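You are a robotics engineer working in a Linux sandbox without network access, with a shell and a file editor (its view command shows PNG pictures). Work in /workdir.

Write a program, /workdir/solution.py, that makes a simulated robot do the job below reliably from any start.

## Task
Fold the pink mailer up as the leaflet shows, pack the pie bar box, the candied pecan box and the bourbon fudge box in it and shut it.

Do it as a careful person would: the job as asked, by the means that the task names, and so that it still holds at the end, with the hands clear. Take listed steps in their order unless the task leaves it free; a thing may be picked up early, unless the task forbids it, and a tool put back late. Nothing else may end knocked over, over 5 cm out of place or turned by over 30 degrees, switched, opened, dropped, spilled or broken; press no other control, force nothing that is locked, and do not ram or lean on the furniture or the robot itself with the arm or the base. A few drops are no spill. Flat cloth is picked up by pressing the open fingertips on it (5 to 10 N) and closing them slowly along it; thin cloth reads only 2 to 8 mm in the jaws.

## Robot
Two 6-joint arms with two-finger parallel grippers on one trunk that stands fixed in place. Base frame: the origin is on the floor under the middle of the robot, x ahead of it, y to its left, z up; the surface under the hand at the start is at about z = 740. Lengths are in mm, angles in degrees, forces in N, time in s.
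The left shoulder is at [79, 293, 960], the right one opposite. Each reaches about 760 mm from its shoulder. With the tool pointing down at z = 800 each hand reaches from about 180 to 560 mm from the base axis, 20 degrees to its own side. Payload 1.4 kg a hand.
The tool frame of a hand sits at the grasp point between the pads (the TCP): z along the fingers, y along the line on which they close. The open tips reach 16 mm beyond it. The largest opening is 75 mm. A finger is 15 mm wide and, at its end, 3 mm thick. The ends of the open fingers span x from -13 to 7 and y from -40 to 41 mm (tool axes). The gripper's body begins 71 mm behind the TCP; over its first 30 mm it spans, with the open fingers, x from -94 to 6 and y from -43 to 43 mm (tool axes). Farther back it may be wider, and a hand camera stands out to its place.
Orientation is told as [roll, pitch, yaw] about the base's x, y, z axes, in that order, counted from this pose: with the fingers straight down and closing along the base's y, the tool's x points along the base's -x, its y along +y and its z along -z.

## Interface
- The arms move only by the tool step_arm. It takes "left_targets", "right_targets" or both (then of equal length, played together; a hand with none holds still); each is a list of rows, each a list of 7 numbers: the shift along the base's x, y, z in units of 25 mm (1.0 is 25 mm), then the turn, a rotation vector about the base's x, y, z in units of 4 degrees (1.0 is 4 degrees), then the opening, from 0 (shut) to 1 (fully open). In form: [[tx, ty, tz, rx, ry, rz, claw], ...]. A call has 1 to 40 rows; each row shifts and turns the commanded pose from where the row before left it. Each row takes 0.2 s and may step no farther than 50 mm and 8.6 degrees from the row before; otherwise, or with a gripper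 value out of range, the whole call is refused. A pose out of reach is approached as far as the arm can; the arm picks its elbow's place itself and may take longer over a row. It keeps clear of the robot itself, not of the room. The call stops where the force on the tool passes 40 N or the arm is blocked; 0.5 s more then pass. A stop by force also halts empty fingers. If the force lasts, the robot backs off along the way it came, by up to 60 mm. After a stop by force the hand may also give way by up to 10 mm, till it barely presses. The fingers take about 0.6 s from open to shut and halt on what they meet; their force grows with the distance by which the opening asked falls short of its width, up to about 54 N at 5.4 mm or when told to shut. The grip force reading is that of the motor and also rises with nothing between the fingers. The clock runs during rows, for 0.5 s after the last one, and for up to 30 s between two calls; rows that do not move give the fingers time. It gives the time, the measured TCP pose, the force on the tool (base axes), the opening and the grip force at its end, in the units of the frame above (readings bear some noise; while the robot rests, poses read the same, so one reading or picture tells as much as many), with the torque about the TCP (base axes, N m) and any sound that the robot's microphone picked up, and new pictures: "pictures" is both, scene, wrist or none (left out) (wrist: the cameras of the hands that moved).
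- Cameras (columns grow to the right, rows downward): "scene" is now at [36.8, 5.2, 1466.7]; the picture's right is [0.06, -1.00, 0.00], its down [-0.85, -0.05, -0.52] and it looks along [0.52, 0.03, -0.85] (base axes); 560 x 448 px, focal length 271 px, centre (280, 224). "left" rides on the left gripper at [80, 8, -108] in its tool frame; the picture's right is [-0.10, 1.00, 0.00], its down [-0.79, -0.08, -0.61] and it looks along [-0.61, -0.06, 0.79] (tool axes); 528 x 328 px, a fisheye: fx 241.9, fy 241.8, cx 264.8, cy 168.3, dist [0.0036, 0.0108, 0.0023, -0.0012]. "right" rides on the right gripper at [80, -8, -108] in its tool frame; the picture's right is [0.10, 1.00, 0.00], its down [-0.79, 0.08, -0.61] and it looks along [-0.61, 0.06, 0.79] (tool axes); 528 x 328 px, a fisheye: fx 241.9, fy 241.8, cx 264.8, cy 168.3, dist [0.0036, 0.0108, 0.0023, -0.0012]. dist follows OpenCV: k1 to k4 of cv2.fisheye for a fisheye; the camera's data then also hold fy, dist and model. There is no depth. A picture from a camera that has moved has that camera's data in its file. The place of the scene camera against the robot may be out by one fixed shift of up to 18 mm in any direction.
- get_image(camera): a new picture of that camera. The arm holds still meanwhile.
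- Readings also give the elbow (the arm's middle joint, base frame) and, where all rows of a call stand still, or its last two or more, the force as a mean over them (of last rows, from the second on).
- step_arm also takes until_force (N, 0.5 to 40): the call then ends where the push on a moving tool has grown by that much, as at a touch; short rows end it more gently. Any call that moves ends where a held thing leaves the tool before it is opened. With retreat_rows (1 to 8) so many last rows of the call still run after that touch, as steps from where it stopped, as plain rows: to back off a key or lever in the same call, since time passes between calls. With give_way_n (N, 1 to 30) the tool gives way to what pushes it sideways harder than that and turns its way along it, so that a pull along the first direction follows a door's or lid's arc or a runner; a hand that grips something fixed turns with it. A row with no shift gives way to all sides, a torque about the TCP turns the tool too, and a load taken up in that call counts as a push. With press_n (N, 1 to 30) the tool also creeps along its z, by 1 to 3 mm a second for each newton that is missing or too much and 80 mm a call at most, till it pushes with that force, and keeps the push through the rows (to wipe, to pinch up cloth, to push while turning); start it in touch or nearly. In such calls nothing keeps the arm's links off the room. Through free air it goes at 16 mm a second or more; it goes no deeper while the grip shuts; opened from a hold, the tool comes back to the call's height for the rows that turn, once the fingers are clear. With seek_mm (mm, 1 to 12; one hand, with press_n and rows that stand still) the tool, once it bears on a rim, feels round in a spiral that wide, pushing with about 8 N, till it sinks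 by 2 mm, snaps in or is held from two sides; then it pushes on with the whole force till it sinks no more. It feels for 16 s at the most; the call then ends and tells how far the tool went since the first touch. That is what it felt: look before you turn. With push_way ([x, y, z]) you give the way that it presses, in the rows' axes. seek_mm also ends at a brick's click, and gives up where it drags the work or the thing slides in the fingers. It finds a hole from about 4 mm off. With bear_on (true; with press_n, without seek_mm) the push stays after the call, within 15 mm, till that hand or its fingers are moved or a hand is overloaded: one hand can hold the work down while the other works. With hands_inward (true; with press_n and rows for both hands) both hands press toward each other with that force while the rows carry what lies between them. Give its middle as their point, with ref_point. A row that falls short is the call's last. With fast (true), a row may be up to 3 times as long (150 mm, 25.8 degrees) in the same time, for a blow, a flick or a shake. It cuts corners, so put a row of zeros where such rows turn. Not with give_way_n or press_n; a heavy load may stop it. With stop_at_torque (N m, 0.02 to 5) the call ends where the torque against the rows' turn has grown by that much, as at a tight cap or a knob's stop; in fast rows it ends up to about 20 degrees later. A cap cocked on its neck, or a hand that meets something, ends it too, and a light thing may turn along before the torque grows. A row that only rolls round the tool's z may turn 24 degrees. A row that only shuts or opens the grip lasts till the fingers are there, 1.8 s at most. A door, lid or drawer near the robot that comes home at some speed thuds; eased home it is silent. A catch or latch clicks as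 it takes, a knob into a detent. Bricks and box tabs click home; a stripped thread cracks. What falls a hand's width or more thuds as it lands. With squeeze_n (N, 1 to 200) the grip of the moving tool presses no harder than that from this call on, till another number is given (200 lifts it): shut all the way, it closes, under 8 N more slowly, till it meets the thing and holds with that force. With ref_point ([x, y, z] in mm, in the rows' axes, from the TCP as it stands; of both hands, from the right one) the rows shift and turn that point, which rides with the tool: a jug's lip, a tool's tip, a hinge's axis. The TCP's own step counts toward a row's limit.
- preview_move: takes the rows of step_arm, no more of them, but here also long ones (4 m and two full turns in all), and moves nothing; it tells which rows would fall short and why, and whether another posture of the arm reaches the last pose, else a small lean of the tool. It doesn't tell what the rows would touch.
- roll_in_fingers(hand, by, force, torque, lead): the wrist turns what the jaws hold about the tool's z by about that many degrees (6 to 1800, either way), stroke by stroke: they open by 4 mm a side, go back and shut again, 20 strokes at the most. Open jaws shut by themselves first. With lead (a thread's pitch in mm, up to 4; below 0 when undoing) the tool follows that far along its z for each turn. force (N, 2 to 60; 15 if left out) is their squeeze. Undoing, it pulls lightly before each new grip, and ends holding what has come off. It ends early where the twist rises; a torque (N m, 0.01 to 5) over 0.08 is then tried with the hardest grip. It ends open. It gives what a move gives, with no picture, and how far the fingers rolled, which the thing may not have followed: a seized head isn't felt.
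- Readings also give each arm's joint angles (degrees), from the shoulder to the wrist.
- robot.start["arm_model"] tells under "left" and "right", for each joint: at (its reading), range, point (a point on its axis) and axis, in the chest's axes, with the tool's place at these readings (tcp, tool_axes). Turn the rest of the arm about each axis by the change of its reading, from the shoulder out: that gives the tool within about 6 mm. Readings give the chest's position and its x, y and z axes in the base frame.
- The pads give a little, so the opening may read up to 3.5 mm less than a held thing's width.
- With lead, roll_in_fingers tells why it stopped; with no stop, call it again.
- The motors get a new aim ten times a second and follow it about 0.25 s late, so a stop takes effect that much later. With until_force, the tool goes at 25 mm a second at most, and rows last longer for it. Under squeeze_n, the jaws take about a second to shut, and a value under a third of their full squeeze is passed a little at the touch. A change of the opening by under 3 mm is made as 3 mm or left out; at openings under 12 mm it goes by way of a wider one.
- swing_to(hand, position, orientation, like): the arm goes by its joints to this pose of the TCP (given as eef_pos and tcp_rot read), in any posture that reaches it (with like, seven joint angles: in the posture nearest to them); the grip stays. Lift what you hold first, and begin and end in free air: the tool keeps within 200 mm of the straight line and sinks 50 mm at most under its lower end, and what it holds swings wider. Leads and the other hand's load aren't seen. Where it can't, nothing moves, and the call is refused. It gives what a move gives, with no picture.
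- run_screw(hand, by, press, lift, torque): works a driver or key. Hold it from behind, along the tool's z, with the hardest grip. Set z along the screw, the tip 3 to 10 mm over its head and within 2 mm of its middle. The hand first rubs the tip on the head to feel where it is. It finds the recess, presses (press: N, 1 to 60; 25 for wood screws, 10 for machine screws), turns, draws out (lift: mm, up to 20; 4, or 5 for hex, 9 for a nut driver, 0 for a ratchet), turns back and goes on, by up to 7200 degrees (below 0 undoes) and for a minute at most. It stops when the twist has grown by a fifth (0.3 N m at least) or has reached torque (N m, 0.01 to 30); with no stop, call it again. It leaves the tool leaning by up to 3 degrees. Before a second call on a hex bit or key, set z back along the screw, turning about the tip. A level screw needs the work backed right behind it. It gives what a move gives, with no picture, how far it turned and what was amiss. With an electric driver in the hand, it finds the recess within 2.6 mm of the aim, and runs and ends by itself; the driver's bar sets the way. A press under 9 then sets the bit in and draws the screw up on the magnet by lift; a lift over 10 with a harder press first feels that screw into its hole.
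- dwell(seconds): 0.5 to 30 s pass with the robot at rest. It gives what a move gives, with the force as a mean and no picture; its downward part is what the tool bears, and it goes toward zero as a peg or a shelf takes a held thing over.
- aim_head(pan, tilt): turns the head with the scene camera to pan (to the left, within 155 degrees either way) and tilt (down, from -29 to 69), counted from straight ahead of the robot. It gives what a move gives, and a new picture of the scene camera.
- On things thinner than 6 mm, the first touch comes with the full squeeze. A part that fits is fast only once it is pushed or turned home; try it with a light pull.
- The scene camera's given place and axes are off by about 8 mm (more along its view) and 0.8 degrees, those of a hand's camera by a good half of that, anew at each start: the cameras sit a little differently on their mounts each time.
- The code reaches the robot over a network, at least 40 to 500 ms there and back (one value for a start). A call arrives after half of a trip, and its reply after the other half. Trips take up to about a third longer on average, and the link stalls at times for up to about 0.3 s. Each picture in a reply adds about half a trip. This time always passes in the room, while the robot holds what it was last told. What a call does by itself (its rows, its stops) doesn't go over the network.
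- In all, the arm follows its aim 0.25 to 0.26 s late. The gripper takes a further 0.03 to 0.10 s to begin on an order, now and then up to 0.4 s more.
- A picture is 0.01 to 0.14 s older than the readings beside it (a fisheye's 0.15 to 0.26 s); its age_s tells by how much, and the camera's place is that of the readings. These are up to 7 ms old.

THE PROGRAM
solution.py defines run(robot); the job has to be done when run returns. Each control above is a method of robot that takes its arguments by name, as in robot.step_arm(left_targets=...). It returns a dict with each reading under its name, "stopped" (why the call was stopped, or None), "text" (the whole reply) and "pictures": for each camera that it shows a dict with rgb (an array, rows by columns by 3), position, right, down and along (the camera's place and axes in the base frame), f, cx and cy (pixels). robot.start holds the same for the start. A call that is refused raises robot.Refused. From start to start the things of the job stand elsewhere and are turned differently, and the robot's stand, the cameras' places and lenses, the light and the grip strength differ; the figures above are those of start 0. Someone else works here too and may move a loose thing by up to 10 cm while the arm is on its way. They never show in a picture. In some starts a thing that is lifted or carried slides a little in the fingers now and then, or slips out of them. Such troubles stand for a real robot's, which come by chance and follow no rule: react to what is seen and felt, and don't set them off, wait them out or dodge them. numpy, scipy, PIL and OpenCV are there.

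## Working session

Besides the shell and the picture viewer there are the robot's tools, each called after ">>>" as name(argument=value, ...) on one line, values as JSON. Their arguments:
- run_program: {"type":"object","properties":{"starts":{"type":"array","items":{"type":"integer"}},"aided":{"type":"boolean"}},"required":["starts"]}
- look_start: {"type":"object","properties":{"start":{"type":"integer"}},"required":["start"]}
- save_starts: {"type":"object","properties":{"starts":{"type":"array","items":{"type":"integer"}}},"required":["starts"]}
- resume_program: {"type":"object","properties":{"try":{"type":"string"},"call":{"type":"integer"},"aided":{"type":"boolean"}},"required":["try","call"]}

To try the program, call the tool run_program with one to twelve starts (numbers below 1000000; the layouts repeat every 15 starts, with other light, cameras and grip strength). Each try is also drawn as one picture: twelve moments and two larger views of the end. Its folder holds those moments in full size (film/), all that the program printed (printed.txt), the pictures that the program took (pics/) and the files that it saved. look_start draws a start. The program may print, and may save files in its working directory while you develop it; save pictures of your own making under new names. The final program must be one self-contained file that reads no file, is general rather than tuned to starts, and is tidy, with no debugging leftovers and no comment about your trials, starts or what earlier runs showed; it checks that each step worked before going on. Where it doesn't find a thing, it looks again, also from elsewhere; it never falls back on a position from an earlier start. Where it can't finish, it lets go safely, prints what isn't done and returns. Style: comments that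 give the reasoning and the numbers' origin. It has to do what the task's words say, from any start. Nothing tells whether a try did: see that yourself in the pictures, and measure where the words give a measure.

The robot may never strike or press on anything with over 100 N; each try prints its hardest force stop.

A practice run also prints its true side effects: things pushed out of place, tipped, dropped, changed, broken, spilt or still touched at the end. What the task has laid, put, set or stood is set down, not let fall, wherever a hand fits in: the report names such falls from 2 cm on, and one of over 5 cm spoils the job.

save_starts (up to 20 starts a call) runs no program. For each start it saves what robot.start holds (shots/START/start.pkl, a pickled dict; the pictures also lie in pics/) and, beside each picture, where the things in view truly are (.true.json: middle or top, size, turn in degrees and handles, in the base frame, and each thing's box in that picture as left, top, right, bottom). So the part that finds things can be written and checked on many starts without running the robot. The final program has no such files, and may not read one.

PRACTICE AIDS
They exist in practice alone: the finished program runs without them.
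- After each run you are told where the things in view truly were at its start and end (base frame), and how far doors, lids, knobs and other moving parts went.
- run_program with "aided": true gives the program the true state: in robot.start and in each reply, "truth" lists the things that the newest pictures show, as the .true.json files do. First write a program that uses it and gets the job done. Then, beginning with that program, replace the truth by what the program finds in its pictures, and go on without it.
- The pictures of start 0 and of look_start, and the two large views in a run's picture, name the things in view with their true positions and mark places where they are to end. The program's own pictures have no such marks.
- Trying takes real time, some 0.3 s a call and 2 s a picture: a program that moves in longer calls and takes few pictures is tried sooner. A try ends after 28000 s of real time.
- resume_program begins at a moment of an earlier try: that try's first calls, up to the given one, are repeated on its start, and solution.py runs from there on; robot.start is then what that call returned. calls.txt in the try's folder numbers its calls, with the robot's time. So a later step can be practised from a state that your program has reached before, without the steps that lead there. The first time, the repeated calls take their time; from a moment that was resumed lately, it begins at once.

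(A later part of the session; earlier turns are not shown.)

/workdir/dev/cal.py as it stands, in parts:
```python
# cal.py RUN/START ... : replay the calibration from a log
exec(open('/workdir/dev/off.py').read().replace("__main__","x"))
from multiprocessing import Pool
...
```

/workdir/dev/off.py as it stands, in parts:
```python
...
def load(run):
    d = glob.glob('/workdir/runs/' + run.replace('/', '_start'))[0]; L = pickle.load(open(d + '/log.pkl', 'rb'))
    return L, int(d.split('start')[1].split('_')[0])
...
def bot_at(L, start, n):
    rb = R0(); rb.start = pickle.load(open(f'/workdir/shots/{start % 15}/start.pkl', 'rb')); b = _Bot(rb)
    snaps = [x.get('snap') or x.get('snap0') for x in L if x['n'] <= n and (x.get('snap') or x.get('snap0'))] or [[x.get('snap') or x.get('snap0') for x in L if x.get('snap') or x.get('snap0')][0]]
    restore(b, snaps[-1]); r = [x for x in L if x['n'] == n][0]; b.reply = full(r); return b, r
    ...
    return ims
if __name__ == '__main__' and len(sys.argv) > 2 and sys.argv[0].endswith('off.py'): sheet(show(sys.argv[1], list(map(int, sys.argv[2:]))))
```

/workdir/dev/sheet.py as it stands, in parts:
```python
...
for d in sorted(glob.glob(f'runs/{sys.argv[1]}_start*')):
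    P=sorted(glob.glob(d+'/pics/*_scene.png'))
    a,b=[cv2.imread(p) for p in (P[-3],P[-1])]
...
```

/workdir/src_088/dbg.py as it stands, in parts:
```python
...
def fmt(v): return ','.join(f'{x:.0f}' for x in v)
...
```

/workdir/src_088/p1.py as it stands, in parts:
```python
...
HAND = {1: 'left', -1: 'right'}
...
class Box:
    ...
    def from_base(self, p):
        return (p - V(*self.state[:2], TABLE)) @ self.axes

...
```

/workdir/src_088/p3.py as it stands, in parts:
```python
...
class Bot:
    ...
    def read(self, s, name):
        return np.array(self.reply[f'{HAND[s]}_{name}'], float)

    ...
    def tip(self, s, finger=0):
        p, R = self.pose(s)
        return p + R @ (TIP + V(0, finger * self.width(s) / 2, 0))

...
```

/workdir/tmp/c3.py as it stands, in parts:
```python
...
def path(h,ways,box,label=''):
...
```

View /workdir/tmp/a.png

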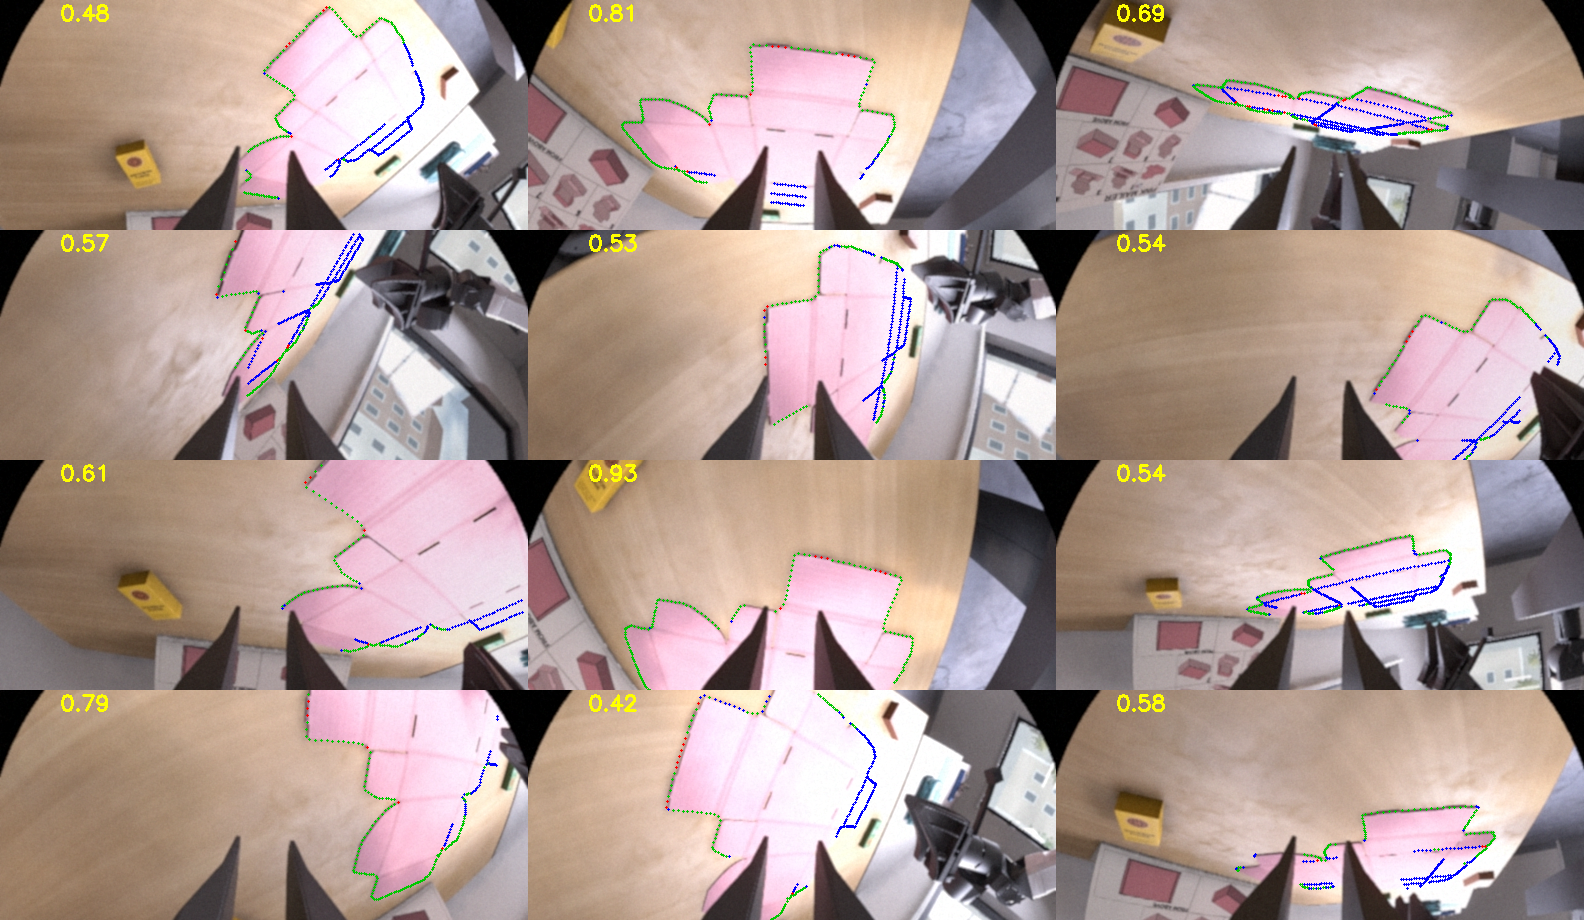

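```bash
cd /workdir && for r in 091_start213 091_start208; do echo $r; awk '/^== .* crease_side\[-1\]/{p=1} p{print} /^== .* roll_side\[-1\]/{exit}' runs/$r/trace.txt | cut -c1-170; done; grep -h "^== .*raise_walls" runs/091_*/trace.txt | cut -c1-100
```

```text
091_start213
== 183 crease_side[-1] M[432,-5,-1] fr95 ba88 tu50 Lfe88 Lbe83 Rfe87 Rbe79 Rou19 | m0.91 e[1,1,-0]
184 seize:1107 l[-76,111,101]F[2,-0,2]w40
185 seize:1108 l[-72,49,47]F[-3,1,2]w40
186 seize:1109 l[-71,49,47]F[-2,1,2]w3
187 hold_front:1217 l[-66,50,44]F[2,-2,11]w3
188 right_back_wall:1404 r[43,-112,51]F[-3,-1,2]w34
189 right_back_wall:1405 r[44,-103,51]F[-2,3,4]w3
190 right_back_wall:1406 r[22,-105,39]F[2,1,2]w3
191 right_back_wall:1408 r[-20,-107,113]F[2,2,-1]w34
192 roll_side:1436 r[-8,-215,17]F[0,-1,2]w0
193 roll_side:1438 r[-9,-115,73]F[-0,-2,1]w36
194 roll_side:1443 r[-9,-96,65]F[-1,-6,2]w36
195 roll_side:1444 l[-64,48,47]F[-2,1,2]w3 r[-7,-90,41]F[-0,-1,1]w39 stopped in row 10 (right hand): the held thing left the tool; the commanded pose is now the measured 
196 roll_side:1444 l[-64,52,44]F[-2,0,14]w3 r[-10,-90,38]F[2,-0,4]w39
197 roll_side:1446 r[-14,-80,37]F[-1,-4,-3]w49
198 roll_side:1447 r[-9,-78,15]F[-4,-6,6]w42
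199 roll_side:1452 r[-8,-81,8]F[-2,-4,4]w35
200 roll_side:1453 r[-7,-97,9]F[2,1,-6]w9
201 roll_side:1454 r[-6,-97,29]F[2,2,-2]w17
202 roll_side:1455 r[-7,-97,29]F[-1,-1,0]w8
203 roll_side:1457 r[-8,-99,18]F[-3,-1,18]w9 heard: click, click
204 roll_side:1464 r[-52,-189,147]F[3,1,1]w0
205 leave_front:1221 l[-65,50,47]F[-0,-0,0]w3
206 let_go:1117 l[-66,112,98]F[1,0,-2]w40
207 survey:849 l[-45,255,216]F[1,-0,-1]w0 r[-45,-257,221]F[-2,1,-1]w0 M[431,-4,-1] tu50 Lfe88 Lbe82 Rou90 Rto80 Rin99
207 scan M[430,1,0] Rou91
207 scan M[430,1,0] Rou91
208 survey:857
209 survey:857
== 209 roll_side[-1] M[431,-4,-1] fr95 ba88 tu50 Lfe88 Lbe82 Rfe87 Rbe79 Rou90 Rto80 Rin99 | m0.86 e[1,-0,-1]
091_start208
== 178 crease_side[-1] M[458,4,2] fr94 ba92 tu47 Lfe88 Lbe83 Rfe87 Rbe82 Rou20 | m0.95 e[-2,1,0]
179 seize:1107 l[-81,109,96]F[1,-0,1]w40
180 seize:1108 l[-74,50,45]F[-2,1,2]w40
181 seize:1109 l[-73,50,45]F[-1,0,-0]w3
182 hold_front:1217 l[-65,51,43]F[-0,-0,11]w3
183 right_back_wall:1404 r[42,-106,54]F[-3,-2,0]w34
184 right_back_wall:1405 r[43,-103,54]F[-1,0,0]w3
185 right_back_wall:1406 r[27,-102,44]F[2,1,5]w3
186 right_back_wall:1408 r[-21,-102,115]F[3,2,-1]w34
187 roll_side:1436 r[-5,-213,16]F[2,-1,-1]w0
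188 roll_side:1438 r[-5,-115,75]F[2,-1,1]w37
189 roll_side:1443 r[-5,-96,68]F[-2,-6,3]w37
190 roll_side:1444 r[-8,-91,43]F[-1,-8,8]w38
191 roll_side:1446 r[-7,-81,42]F[0,-4,0]w50
192 roll_side:1447 r[-2,-79,20]F[-3,-6,7]w41
193 roll_side:1452 r[-1,-81,14]F[-3,-4,4]w36
194 roll_side:1453 r[-0,-99,15]F[-1,-0,-3]w9
195 roll_side:1454 r[-2,-100,34]F[-1,0,-3]w17
196 roll_side:1455 r[-2,-100,34]F[0,0,0]w8
197 roll_side:1457 r[-4,-100,25]F[-6,-0,22]w9 heard: click, click
198 roll_side:1464 r[-47,-190,153]F[1,0,-1]w0
199 leave_front:1221 l[-65,49,46]F[3,-1,0]w3
200 let_go:1117 l[-64,110,94]F[0,0,-2]w39
201 survey:849 l[-63,258,218]F[-0,-1,-2]w0 r[-66,-252,223]F[-2,1,-1]w0 M[455,3,2] tu47 Lfe88 Lbe83 Rou90 Rto82 Rin98
201 scan M[448,-3,2] Rou91
201 scan M[448,-3,2] Rou91
202 survey:857
203 survey:857
== 203 roll_side[-1] M[455,3,2] fr94 ba92 tu47 Lfe88 Lbe83 Rfe87 Rbe82 Rou90 Rto82 Rin98 | m0.93 e[-1,0,0]
== 125 raise_walls M[407,51,-88] fr94 ba87 tu45 Lfe-35 Rfe-35 Rbe-13 | m0.76 e[-1,-2,1] ba-10 li+13 
== 134 raise_walls M[412,38,-89] fr95 ba89 tu44 Lfe-37 Lbe-17 Rfe-37 Rbe-17 | m0.70 e[2,2,-1]
== 108 raise_walls M[406,42,-89] fr94 ba92 tu47 Lfe-36 Lbe-24 Rfe-36 Rbe-24 | m0.90 e[-1,2,-0]
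== 130 raise_walls M[396,8,-86] fr81 ba96 tu45 Lfe-27 Lbe-35 Rfe-27 Rbe-35 | m0.88 e[-0,-0,-0]
== 114 raise_walls M[398,43,-88] fr95 ba88 tu44 Lfe-38 Lbe-16 Rfe-38 Rbe-16 | m0.95 e[-1,-1,-1]
== 117 raise_walls M[422,46,-90] fr94 ba92 tu46 Lfe-36 Lbe-25 Rfe-36 Rbe-25 | m0.94 e[-0,1,0]
== 100 raise_walls M[404,53,-88] fr94 ba90 tu44 Lfe-35 Rfe-35 Rbe-20 | m0.94 e[2,1,0]
== 130 raise_walls M[396,42,-88] fr95 ba90 tu45 Lfe-38 Lbe-20 Rfe-38 Rbe-20 | m0.80 e[-1,-1,0]
== 110 raise_walls M[410,36,-90] fr95 ba88 tu44 Lfe-36 Lbe-14 Rfe-36 Rbe-14 | m0.78 e[2,2,-0]
== 106 raise_walls M[413,42,-88] fr95 ba88 tu45 Lfe-37 Lbe-14 Rfe-37 Rbe-14 | m0.62 e[1,0,-1] tu-7 R
```

```bash
cd /workdir && for r in 091_start128 091_start208 087_start28; do echo $r; awk '/^== .* crease_front/{p=1} p{print} /^== .* raise_walls/{exit}' runs/$r/trace.txt | grep -v scan | cut -c1-150; done
```

```text
091_start128
== 113 crease_front M[396,4,-86] fr16 li7 tu56 | m0.94 e[-2,-0,-0]
114 raise_walls:1319 l[-138,24,68]F[-0,1,2]w44 r[62,-16,72]F[1,-1,3]w0
115 hold:1178 r[11,-6,28]F[1,-3,2]w0
116 hold:1179 r[12,-8,5]F[2,-3,6]w0
117 hold:1181 r[15,-10,2]F[-1,0,13]w0
118 raise_walls:1322 l[-103,23,28]F[-1,-0,1]w44
119 raise_walls:1323 l[-19,23,37]F[-2,-1,12]w0
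120 raise_walls:1324 l[-16,21,26]F[0,0,16]w0
121 raise_walls:1325 l[-20,23,26]F[2,1,7]w0
122 raise_walls:1327 r[320,1,63]F[-2,-2,1]w0
123 raise_walls:1329
124 raise_walls:1330 r[247,-0,7]F[3,3,-2]w0
125 raise_walls:1331 r[79,-1,91]F[2,-3,1]w0
126 raise_walls:1332 r[19,-0,37]F[10,-4,21]w0
127 raise_walls:1334 l[-221,6,99]F[1,-1,-1]w0
128 raise_walls:1336 r[11,-1,21]F[1,1,16]w0
129 raise_walls:1337 r[157,0,104]F[-1,-1,-1]w0
130 survey:849 l[-241,8,220]F[-1,3,1]w0 r[267,-34,219]F[-0,3,0]w0 M[396,8,-86] fr81 ba96 tu45 Lfe-27 Lbe-35 Rfe-27 Rbe-35
== 130 raise_walls M[396,8,-86] fr81 ba96 tu45 Lfe-27 Lbe-35 Rfe-27 Rbe-35 | m0.88 e[-0,-0,-0]
091_start208
== 101 crease_front M[422,40,-90] fr16 li6 tu57 | m0.94 e[-1,1,1]
102 raise_walls:1319 l[-137,24,68]F[-0,-1,1]w44 r[61,-17,71]F[2,-2,1]w0
103 hold:1178 r[11,-6,26]F[2,-2,1]w0
104 hold:1179 r[10,-6,7]F[4,-2,7]w0
105 hold:1181 r[13,-8,3]F[1,1,18]w0
106 raise_walls:1322 l[-103,23,26]F[-1,1,-1]w44
107 raise_walls:1323 l[-20,23,37]F[-3,-1,12]w0
108 raise_walls:1324 l[-16,23,23]F[2,2,14]w0
109 raise_walls:1325 l[-20,23,23]F[2,1,7]w0
110 raise_walls:1327 r[319,-0,61]F[-1,-2,0]w0
111 raise_walls:1330 r[245,-0,8]F[2,2,-3]w0
112 raise_walls:1331 r[79,-1,90]F[3,-1,1]w0
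113 raise_walls:1332 r[16,-0,38]F[5,-0,17]w0
114 raise_walls:1334 l[-222,5,101]F[1,-3,0]w0
115 raise_walls:1336 r[9,-2,24]F[0,2,17]w0
116 raise_walls:1337 r[156,-0,106]F[-2,-0,-2]w0
117 survey:849 l[-214,-35,220]F[-1,3,1]w0 r[294,-24,221]F[-1,3,0]w0 M[422,46,-90] fr94 ba92 tu46 Lfe-36 Lbe-25 Rfe-36 Rbe-25
== 117 raise_walls M[422,46,-90] fr94 ba92 tu46 Lfe-36 Lbe-25 Rfe-36 Rbe-25 | m0.94 e[-0,1,0]
087_start28
== 107 crease_front M[417,43,-90] fr16 li6 tu54 | m0.93 e[-1,1,0]
108 raise_walls:1272 l[-137,23,69]F[0,-1,1]w44 r[63,-18,70]F[2,-4,1]w0
109 hold:1135 r[12,-8,25]F[1,-3,3]w0
110 hold:1136 r[12,-9,5]F[2,-2,6]w0
111 hold:1138 r[14,-11,2]F[-2,2,14]w0
112 raise_walls:1274 l[-103,22,26]F[-0,3,-1]w44
113 raise_walls:1275 l[-26,23,50]F[-1,-0,1]w0 r[11,-9,7]F[2,-0,2]w0 stopped in row 20 (right hand): the force on the tool passed its limit at 40 N (th
  ! 113 raise_walls:1275 stopped in row 20 (right hand): the force on the tool passed its limit at 40 N (the readings are fro
  FAILED 113 raise_walls FAILED stopped in row 20 (right hand): the force on the tool passed its limit
114 withdraw:850 l[-28,24,48]F[-1,3,-1]w8
115 withdraw:851 l[-101,6,127]F[0,0,-1]w8
116 withdraw:855 l[-216,-26,220]F[0,0,0]w0
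117 withdraw:850 r[8,-9,9]F[-0,-1,4]w8
118 withdraw:851 r[90,-31,79]F[-2,2,-2]w8
119 withdraw:854 r[93,-50,244]F[-1,-0,-2]w0
120 withdraw:855 r[296,-23,215]F[0,2,1]w0
121 survey:831 l[-233,-34,221]F[-0,-0,0]w0 r[279,-18,215]F[1,2,1]w0 M[417,26,-91] fr65 li7 tu54
122 survey:834
123 survey:834
== 123 raise_walls FAILED M[417,26,-91] fr65 li7 tu54 | m0.91 e[-1,1,0]
```

```bash
cd /workdir && cat > dev/scn.py <<'EOF'
# scn.py RUN/START ...: all head pictures of a try, cropped to the mailer
import sys,glob,cv2,numpy as np,os,json
T=[]
for a in sys.argv[1:]:
    d='runs/'+a.replace('/','_start')
    for p in sorted(glob.glob(d+'/pics/*_scene.png')):
        j=json.load(open(p[:-3]+'json'))
        if abs(j['along'][1])>.12: continue
        t=cv2.imread(p)[140:310,180:390].copy(); t=cv2.resize(t,None,fx=.7,fy=.7,interpolation=cv2.INTER_AREA); cv2.putText(t,os.path.basename(p)[:3],(2,12),0,.45,(0,255,255),1); T.append(t)
    while len(T)%13: T.append(T[0]*0)
cv2.imwrite('tmp/a.png',np.vstack([np.hstack(T[i:i+13]) for i in range(0,len(T),13)]))
EOF
python3 dev/scn.py 090/207 090/208 090/211
```

```text
(no output)
```

View /workdir/tmp/a.png

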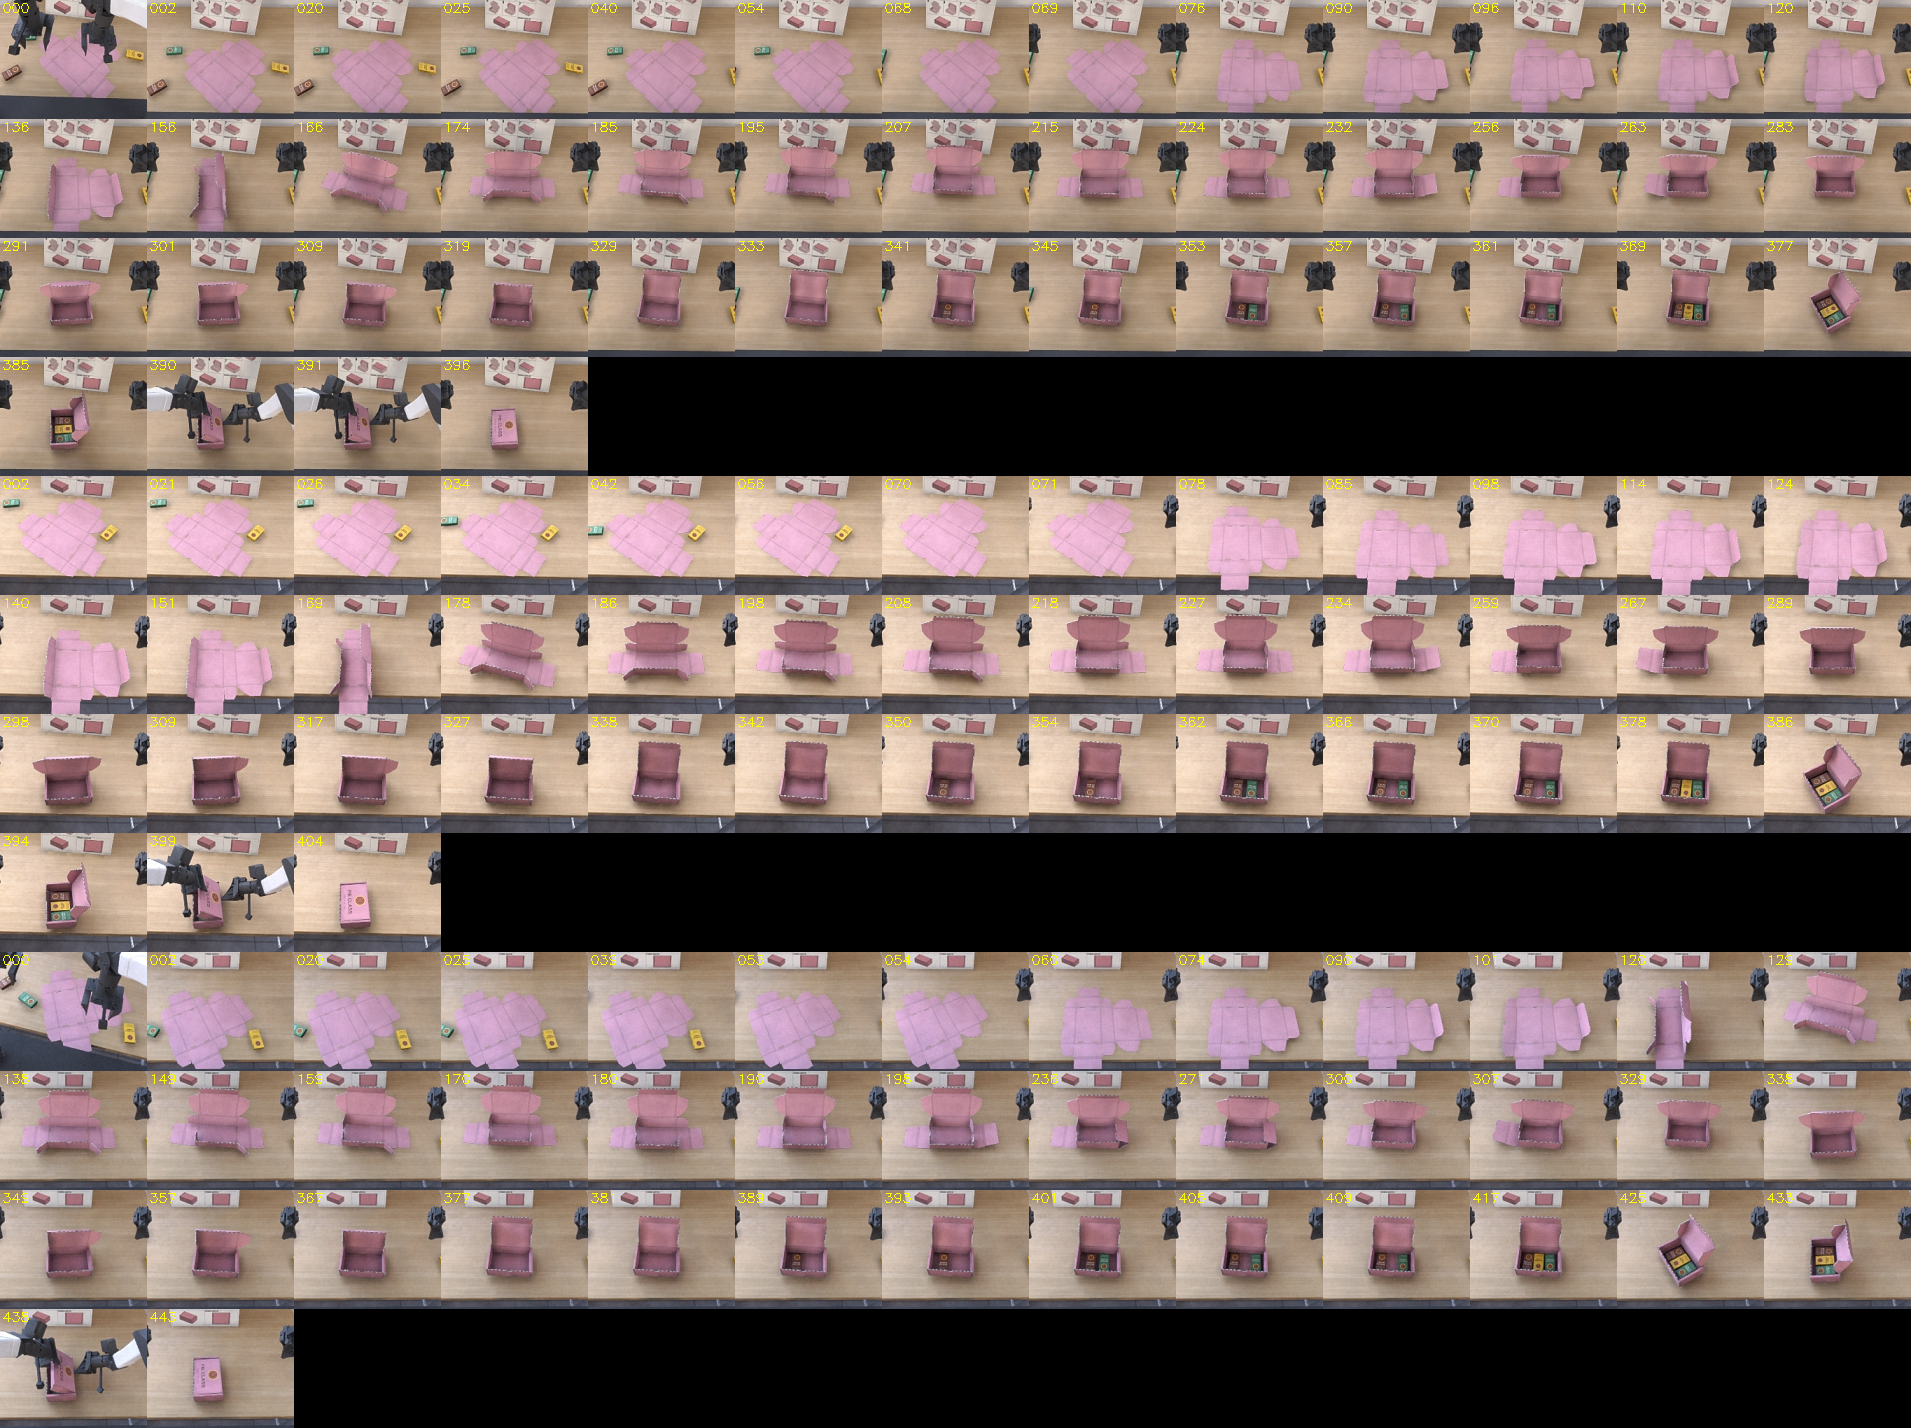

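```bash
cd /workdir && cat > tmp/rw.py <<'EOF'
exec(open('/workdir/dev/off.py').read().replace("__main__","x"))
for d in sorted(glob.glob('runs/087_*')+glob.glob('runs/091_*')):
    run=d[5:].replace('_start','/'); L,st=load(run)
    I=[i for i,r in enumerate(L) if r['tag'].startswith('raise_walls')]
    if not I: continue
    b,_=bot_at(L,st,L[I[0]]['n']); o=f'{run:8s} M[{fmt(b.box.pose)}]'
    for k in (3,5,6):
        r=L[I[0]+k]; b.reply=r
        for s in ((-1,) if k==3 else (1,-1)): o+=f" {HAND[s][0]}[{fmt(b.box.from_base(b.tip(s)))}]F[{fmt(b.read(s,'ft_force')@b.box.axes)}]"
        o+=' |'
    print(o)
r=load('087/28')[0][112]; print(r['text'][:900])
EOF
OMP_NUM_THREADS=1 python3 tmp/rw.py
```

```text
087/15   M[399,37,-93] r[14,-11,1]F[1,-0,14] | l[-20,23,35]F[-3,-2,10] r[14,-11,1]F[1,1,15] | l[-16,21,24]F[-1,-1,17] r[14,-11,1]F[-0,0,16] |
087/18   M[401,29,-90] r[13,-9,2]F[0,2,13] | l[-20,24,36]F[-4,0,11] r[13,-9,2]F[1,1,15] | l[-16,24,21]F[2,1,13] r[13,-9,2]F[1,1,15] |
087/26   M[398,27,-90] r[13,-10,2]F[-0,1,16] | l[-18,23,37]F[-2,0,10] r[13,-10,2]F[-1,1,17] | l[-14,22,24]F[2,1,15] r[12,-10,2]F[0,1,16] |
087/27   M[400,31,-89] r[10,-8,5]F[5,1,22] | l[-22,23,34]F[-4,-1,10] r[10,-8,5]F[5,-0,21] | l[-17,22,20]F[3,1,13] r[9,-8,5]F[5,-0,21] |
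087/28   M[410,38,-91] r[14,-11,2]F[-2,2,14] | l[-26,23,50]F[-1,-0,1] r[11,-9,7]F[2,-0,2] | l[-28,24,48]F[-1,3,-1] r[11,-9,6]F[1,-0,2] |
087/32   M[403,32,-90] r[13,-10,3]F[2,-1,17] | l[-21,23,35]F[-4,-1,9] r[13,-9,3]F[2,-1,18] | l[-17,22,21]F[1,0,13] r[13,-9,3]F[2,-0,18] |
087/34   M[402,29,-90] r[10,-10,3]F[6,1,22] | l[-19,23,35]F[-4,-1,11] r[10,-10,3]F[6,-0,21] | l[-16,22,21]F[2,1,13] r[10,-10,3]F[6,-0,21] |
087/35   M[396,33,-89] r[13,-10,1]F[-1,-0,14] | l[-21,24,34]F[-6,-1,12] r[13,-10,1]F[2,-1,16] | l[-17,22,21]F[1,0,14] r[12,-10,1]F[1,-0,15] |
087/39   M[405,34,-89] r[10,-12,4]F[6,2,20] | l[-22,22,36]F[-4,-0,11] r[10,-12,4]F[5,1,20] | l[-18,22,22]F[2,1,13] r[10,-12,4]F[6,1,21] |
087/44   M[396,33,-90] r[13,-10,2]F[0,-0,17] | l[-23,24,35]F[-3,-1,9] r[13,-11,2]F[-0,0,15] | l[-19,22,25]F[1,1,17] r[13,-11,2]F[-0,0,16] |
091/107  M[408,33,-89] r[12,-8,4]F[2,0,19] | l[-19,21,35]F[-3,-0,10] r[12,-8,4]F[3,1,18] | l[-15,20,22]F[2,0,13] r[12,-8,4]F[2,-1,18] |
091/108  M[410,33,-89] r[14,-10,2]F[-0,1,13] | l[-21,23,33]F[-5,-3,12] r[14,-10,2]F[-0,1,14] | l[-17,22,19]F[0,-0,14] r[14,-10,2]F[-0,1,14] |
091/116  M[400,28,-90] r[14,-10,2]F[1,1,16] | l[-20,21,34]F[-5,0,11] r[14,-11,2]F[1,-0,15] | l[-16,20,22]F[2,1,13] r[14,-11,2]F[-0,1,17] |
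091/128  M[396,11,-85] r[15,-10,2]F[-1,0,13] | l[-19,23,37]F[-2,-1,12] r[15,-10,3]F[-0,-0,14] | l[-16,21,26]F[0,0,16] r[15,-9,2]F[-1,-1,15] |
091/207  M[399,29,-89] r[11,-8,4]F[4,-1,22] | l[-19,24,37]F[-5,0,12] r[11,-8,4]F[4,-1,20] | l[-16,24,21]F[3,1,12] r[11,-8,4]F[5,0,21] |
091/208  M[415,35,-91] r[13,-8,3]F[1,1,18] | l[-20,23,37]F[-3,-1,12] r[13,-8,3]F[0,0,18] | l[-16,23,23]F[2,2,14] r[13,-8,3]F[-0,-1,17] |
091/211  M[397,48,-88] r[12,-12,1]F[1,-0,17] | l[-23,24,33]F[-6,0,12] r[12,-11,1]F[1,-0,16] | l[-19,23,21]F[0,1,15] r[12,-11,1]F[1,-1,16] |
091/212  M[399,27,-90] r[8,-10,4]F[7,2,20] | l[-23,21,31]F[-8,-1,12] r[8,-10,4]F[6,0,22] | l[-18,21,19]F[0,1,15] r[8,-10,4]F[7,-1,21] |
091/213  M[408,27,-90] r[13,-11,2]F[3,3,15] | l[-20,24,36]F[-2,1,11] r[13,-11,2]F[2,2,17] | l[-16,22,22]F[1,1,14] r[13,-11,2]F[2,-0,16] |
091/214  M[409,25,-90] r[10,-8,3]F[5,2,20] | l[-21,24,35]F[-4,-0,11] r[10,-8,3]F[5,1,20] | l[-18,23,21]F[2,0,13] r[10,-8,3]F[4,1,20] |
time_s: 339.4
left_eef_pos: [437.2, 77.1, 801.2]
left_tcp_rot: [-41.3, -8.8, 3.2]
left_ft_force: [-0.1, 1.0, 0.7]
left_ft_torque: [0.0, -0.04, -0.04]
left_width: 0.0
left_gripper_force: 40.5
left_joint angles: [15.8, 39.9, 0.0, 104.3, 12.3, 54.1, 23.4]
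left_elbow: [242.0, 248.1, 1163.0]
right_eef_pos: [401.8, 26.0, 763.6]
right_tcp_rot: [45.3, -14.2, -3.6]
right_ft_force: [-0.4, -2.2, 2.3]
right_ft_torque: [0.24, -0.03, -0.11]
right_width: 0.0
right_gripper_force: 43.5
right_joint angles: [30.7, 45.0, 0.0, 111.6, -15.1, 60.7, 38.8]
right_elbow: [238.0, -194.1, 1147.1]
left joints allow a turn about the tool's z of: [140.0, -90.0]
chest position: [-0.1, 0.0, 959.9]
chest axes: [[1.0, 0.0, 0.0001], [0.0, 1.0, 0.0], [-0.0001, 0.0, 1.0]]
head pan, tilt: [0.0, 58.0]
stops so far: 1, the hardest at 40 N
stopped in row 20 (right hand): the force on the tool passed its limit at 40 N (the reading
```

```bash
cd /workdir && for d in runs/087_* runs/091_*; do f=$d/trace.txt; n=$(grep -n "^== .* raise_walls M" $f | tail -1 | cut -d: -f1); [ -z "$n" ] && continue; echo "${d:5} $(head -$n $f | grep 'raise_walls:' | tail -4 | sed -n '1p;3p' | cut -d' ' -f3 | tr '\n' ' ') $(sed -n ${n}p $f | cut -d' ' -f4-7) $(sed -n ${n}p $f | grep -o 'e\[.*' | cut -c1-30)"; done
```

```text
087_start15 r[17,0,37]F[8,-3,17]w0 r[11,-1,23]F[1,0,15]w0  M[413,32,-94] fr93 ba92 tu45 e[-1,-1,0]
087_start18 r[16,-0,37]F[5,-2,16]w0 r[9,-1,23]F[2,2,17]w0  M[405,31,-91] fr95 ba91 tu43 e[1,2,-0]
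087_start26 r[17,-1,37]F[6,-2,16]w0 r[10,-2,23]F[1,1,17]w0  M[405,39,-89] fr94 ba92 tu45 e[-2,3,0]
087_start27 r[26,-2,32]F[7,1,16]w0 r[16,-2,22]F[4,-1,22]w0  M[399,45,-88] fr95 ba89 tu44 e[-1,0,-0]
087_start28 r[25,-2,31]F[8,-2,15]w0 r[15,-3,21]F[3,-0,21]w0  M[418,37,-90] fr95 ba90 tu43 e[-2,1,0]
087_start32 r[30,-3,29]F[8,-2,13]w0 r[19,-3,21]F[4,1,23]w0  M[401,53,-88] fr93 ba86 tu44 e[1,-2,0] tu-15
087_start34 r[25,-2,31]F[9,-2,17]w0 r[15,-2,22]F[3,1,22]w0  M[408,45,-89] fr95 ba88 tu46 e[0,-0,-0]
087_start35 r[22,-3,33]F[8,-3,16]w0 r[13,-4,21]F[4,1,20]w0  M[403,38,-89] fr95 ba90 tu45 e[-0,-2,-0]
087_start39 r[27,-4,31]F[8,-1,18]w0 r[16,-4,21]F[4,-1,23]w0  M[409,48,-87] fr95 ba89 tu45 e[2,0,0]
087_start44 r[18,-0,37]F[9,-1,21]w0 r[10,-1,21]F[-0,1,14]w0  M[410,30,-91] fr85 ba95 tu43 e[-2,-3,1] Lfe-6
091_start107 r[29,-2,30]F[7,2,14]w0 r[18,-2,22]F[4,-1,23]w0  M[407,51,-88] fr94 ba87 tu45 e[-1,-2,1] ba-10 li+13 Lwi+8 R
091_start108 r[25,-2,33]F[7,-1,13]w0 r[16,-3,21]F[3,1,18]w0  M[412,38,-89] fr95 ba89 tu44 e[2,2,-1]
091_start116 r[18,-2,36]F[7,-2,16]w0 r[11,-3,23]F[1,-0,16]w0  M[406,42,-89] fr94 ba92 tu47 e[-1,2,-0]
091_start128 r[19,-0,37]F[10,-4,21]w0 r[11,-1,21]F[1,1,16]w0  M[396,8,-86] fr81 ba96 tu45 e[-0,-0,-0]
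091_start207 r[27,-3,31]F[8,-3,15]w0 r[17,-3,21]F[3,0,23]w0  M[398,43,-88] fr95 ba88 tu44 e[-1,-1,-1]
091_start208 r[16,-0,38]F[5,-0,17]w0 r[9,-2,24]F[0,2,17]w0  M[422,46,-90] fr94 ba92 tu46 e[-0,1,0]
091_start211 r[24,-2,32]F[7,-3,14]w0 r[15,-3,20]F[3,1,20]w0  M[404,53,-88] fr94 ba90 tu44 e[2,1,0]
091_start212 r[27,-2,33]F[9,-1,17]w0 r[16,-2,22]F[3,0,21]w0  M[396,42,-88] fr95 ba90 tu45 e[-1,-1,0]
091_start213 r[27,-3,29]F[8,-2,14]w0 r[17,-3,20]F[4,0,22]w0  M[410,36,-90] fr95 ba88 tu44 e[2,2,-0]
091_start214 r[24,0,31]F[7,0,16]w0 r[14,-0,21]F[3,1,21]w0  M[413,42,-88] fr95 ba88 tu45 e[1,0,-1] tu-7 Rbe-7
```

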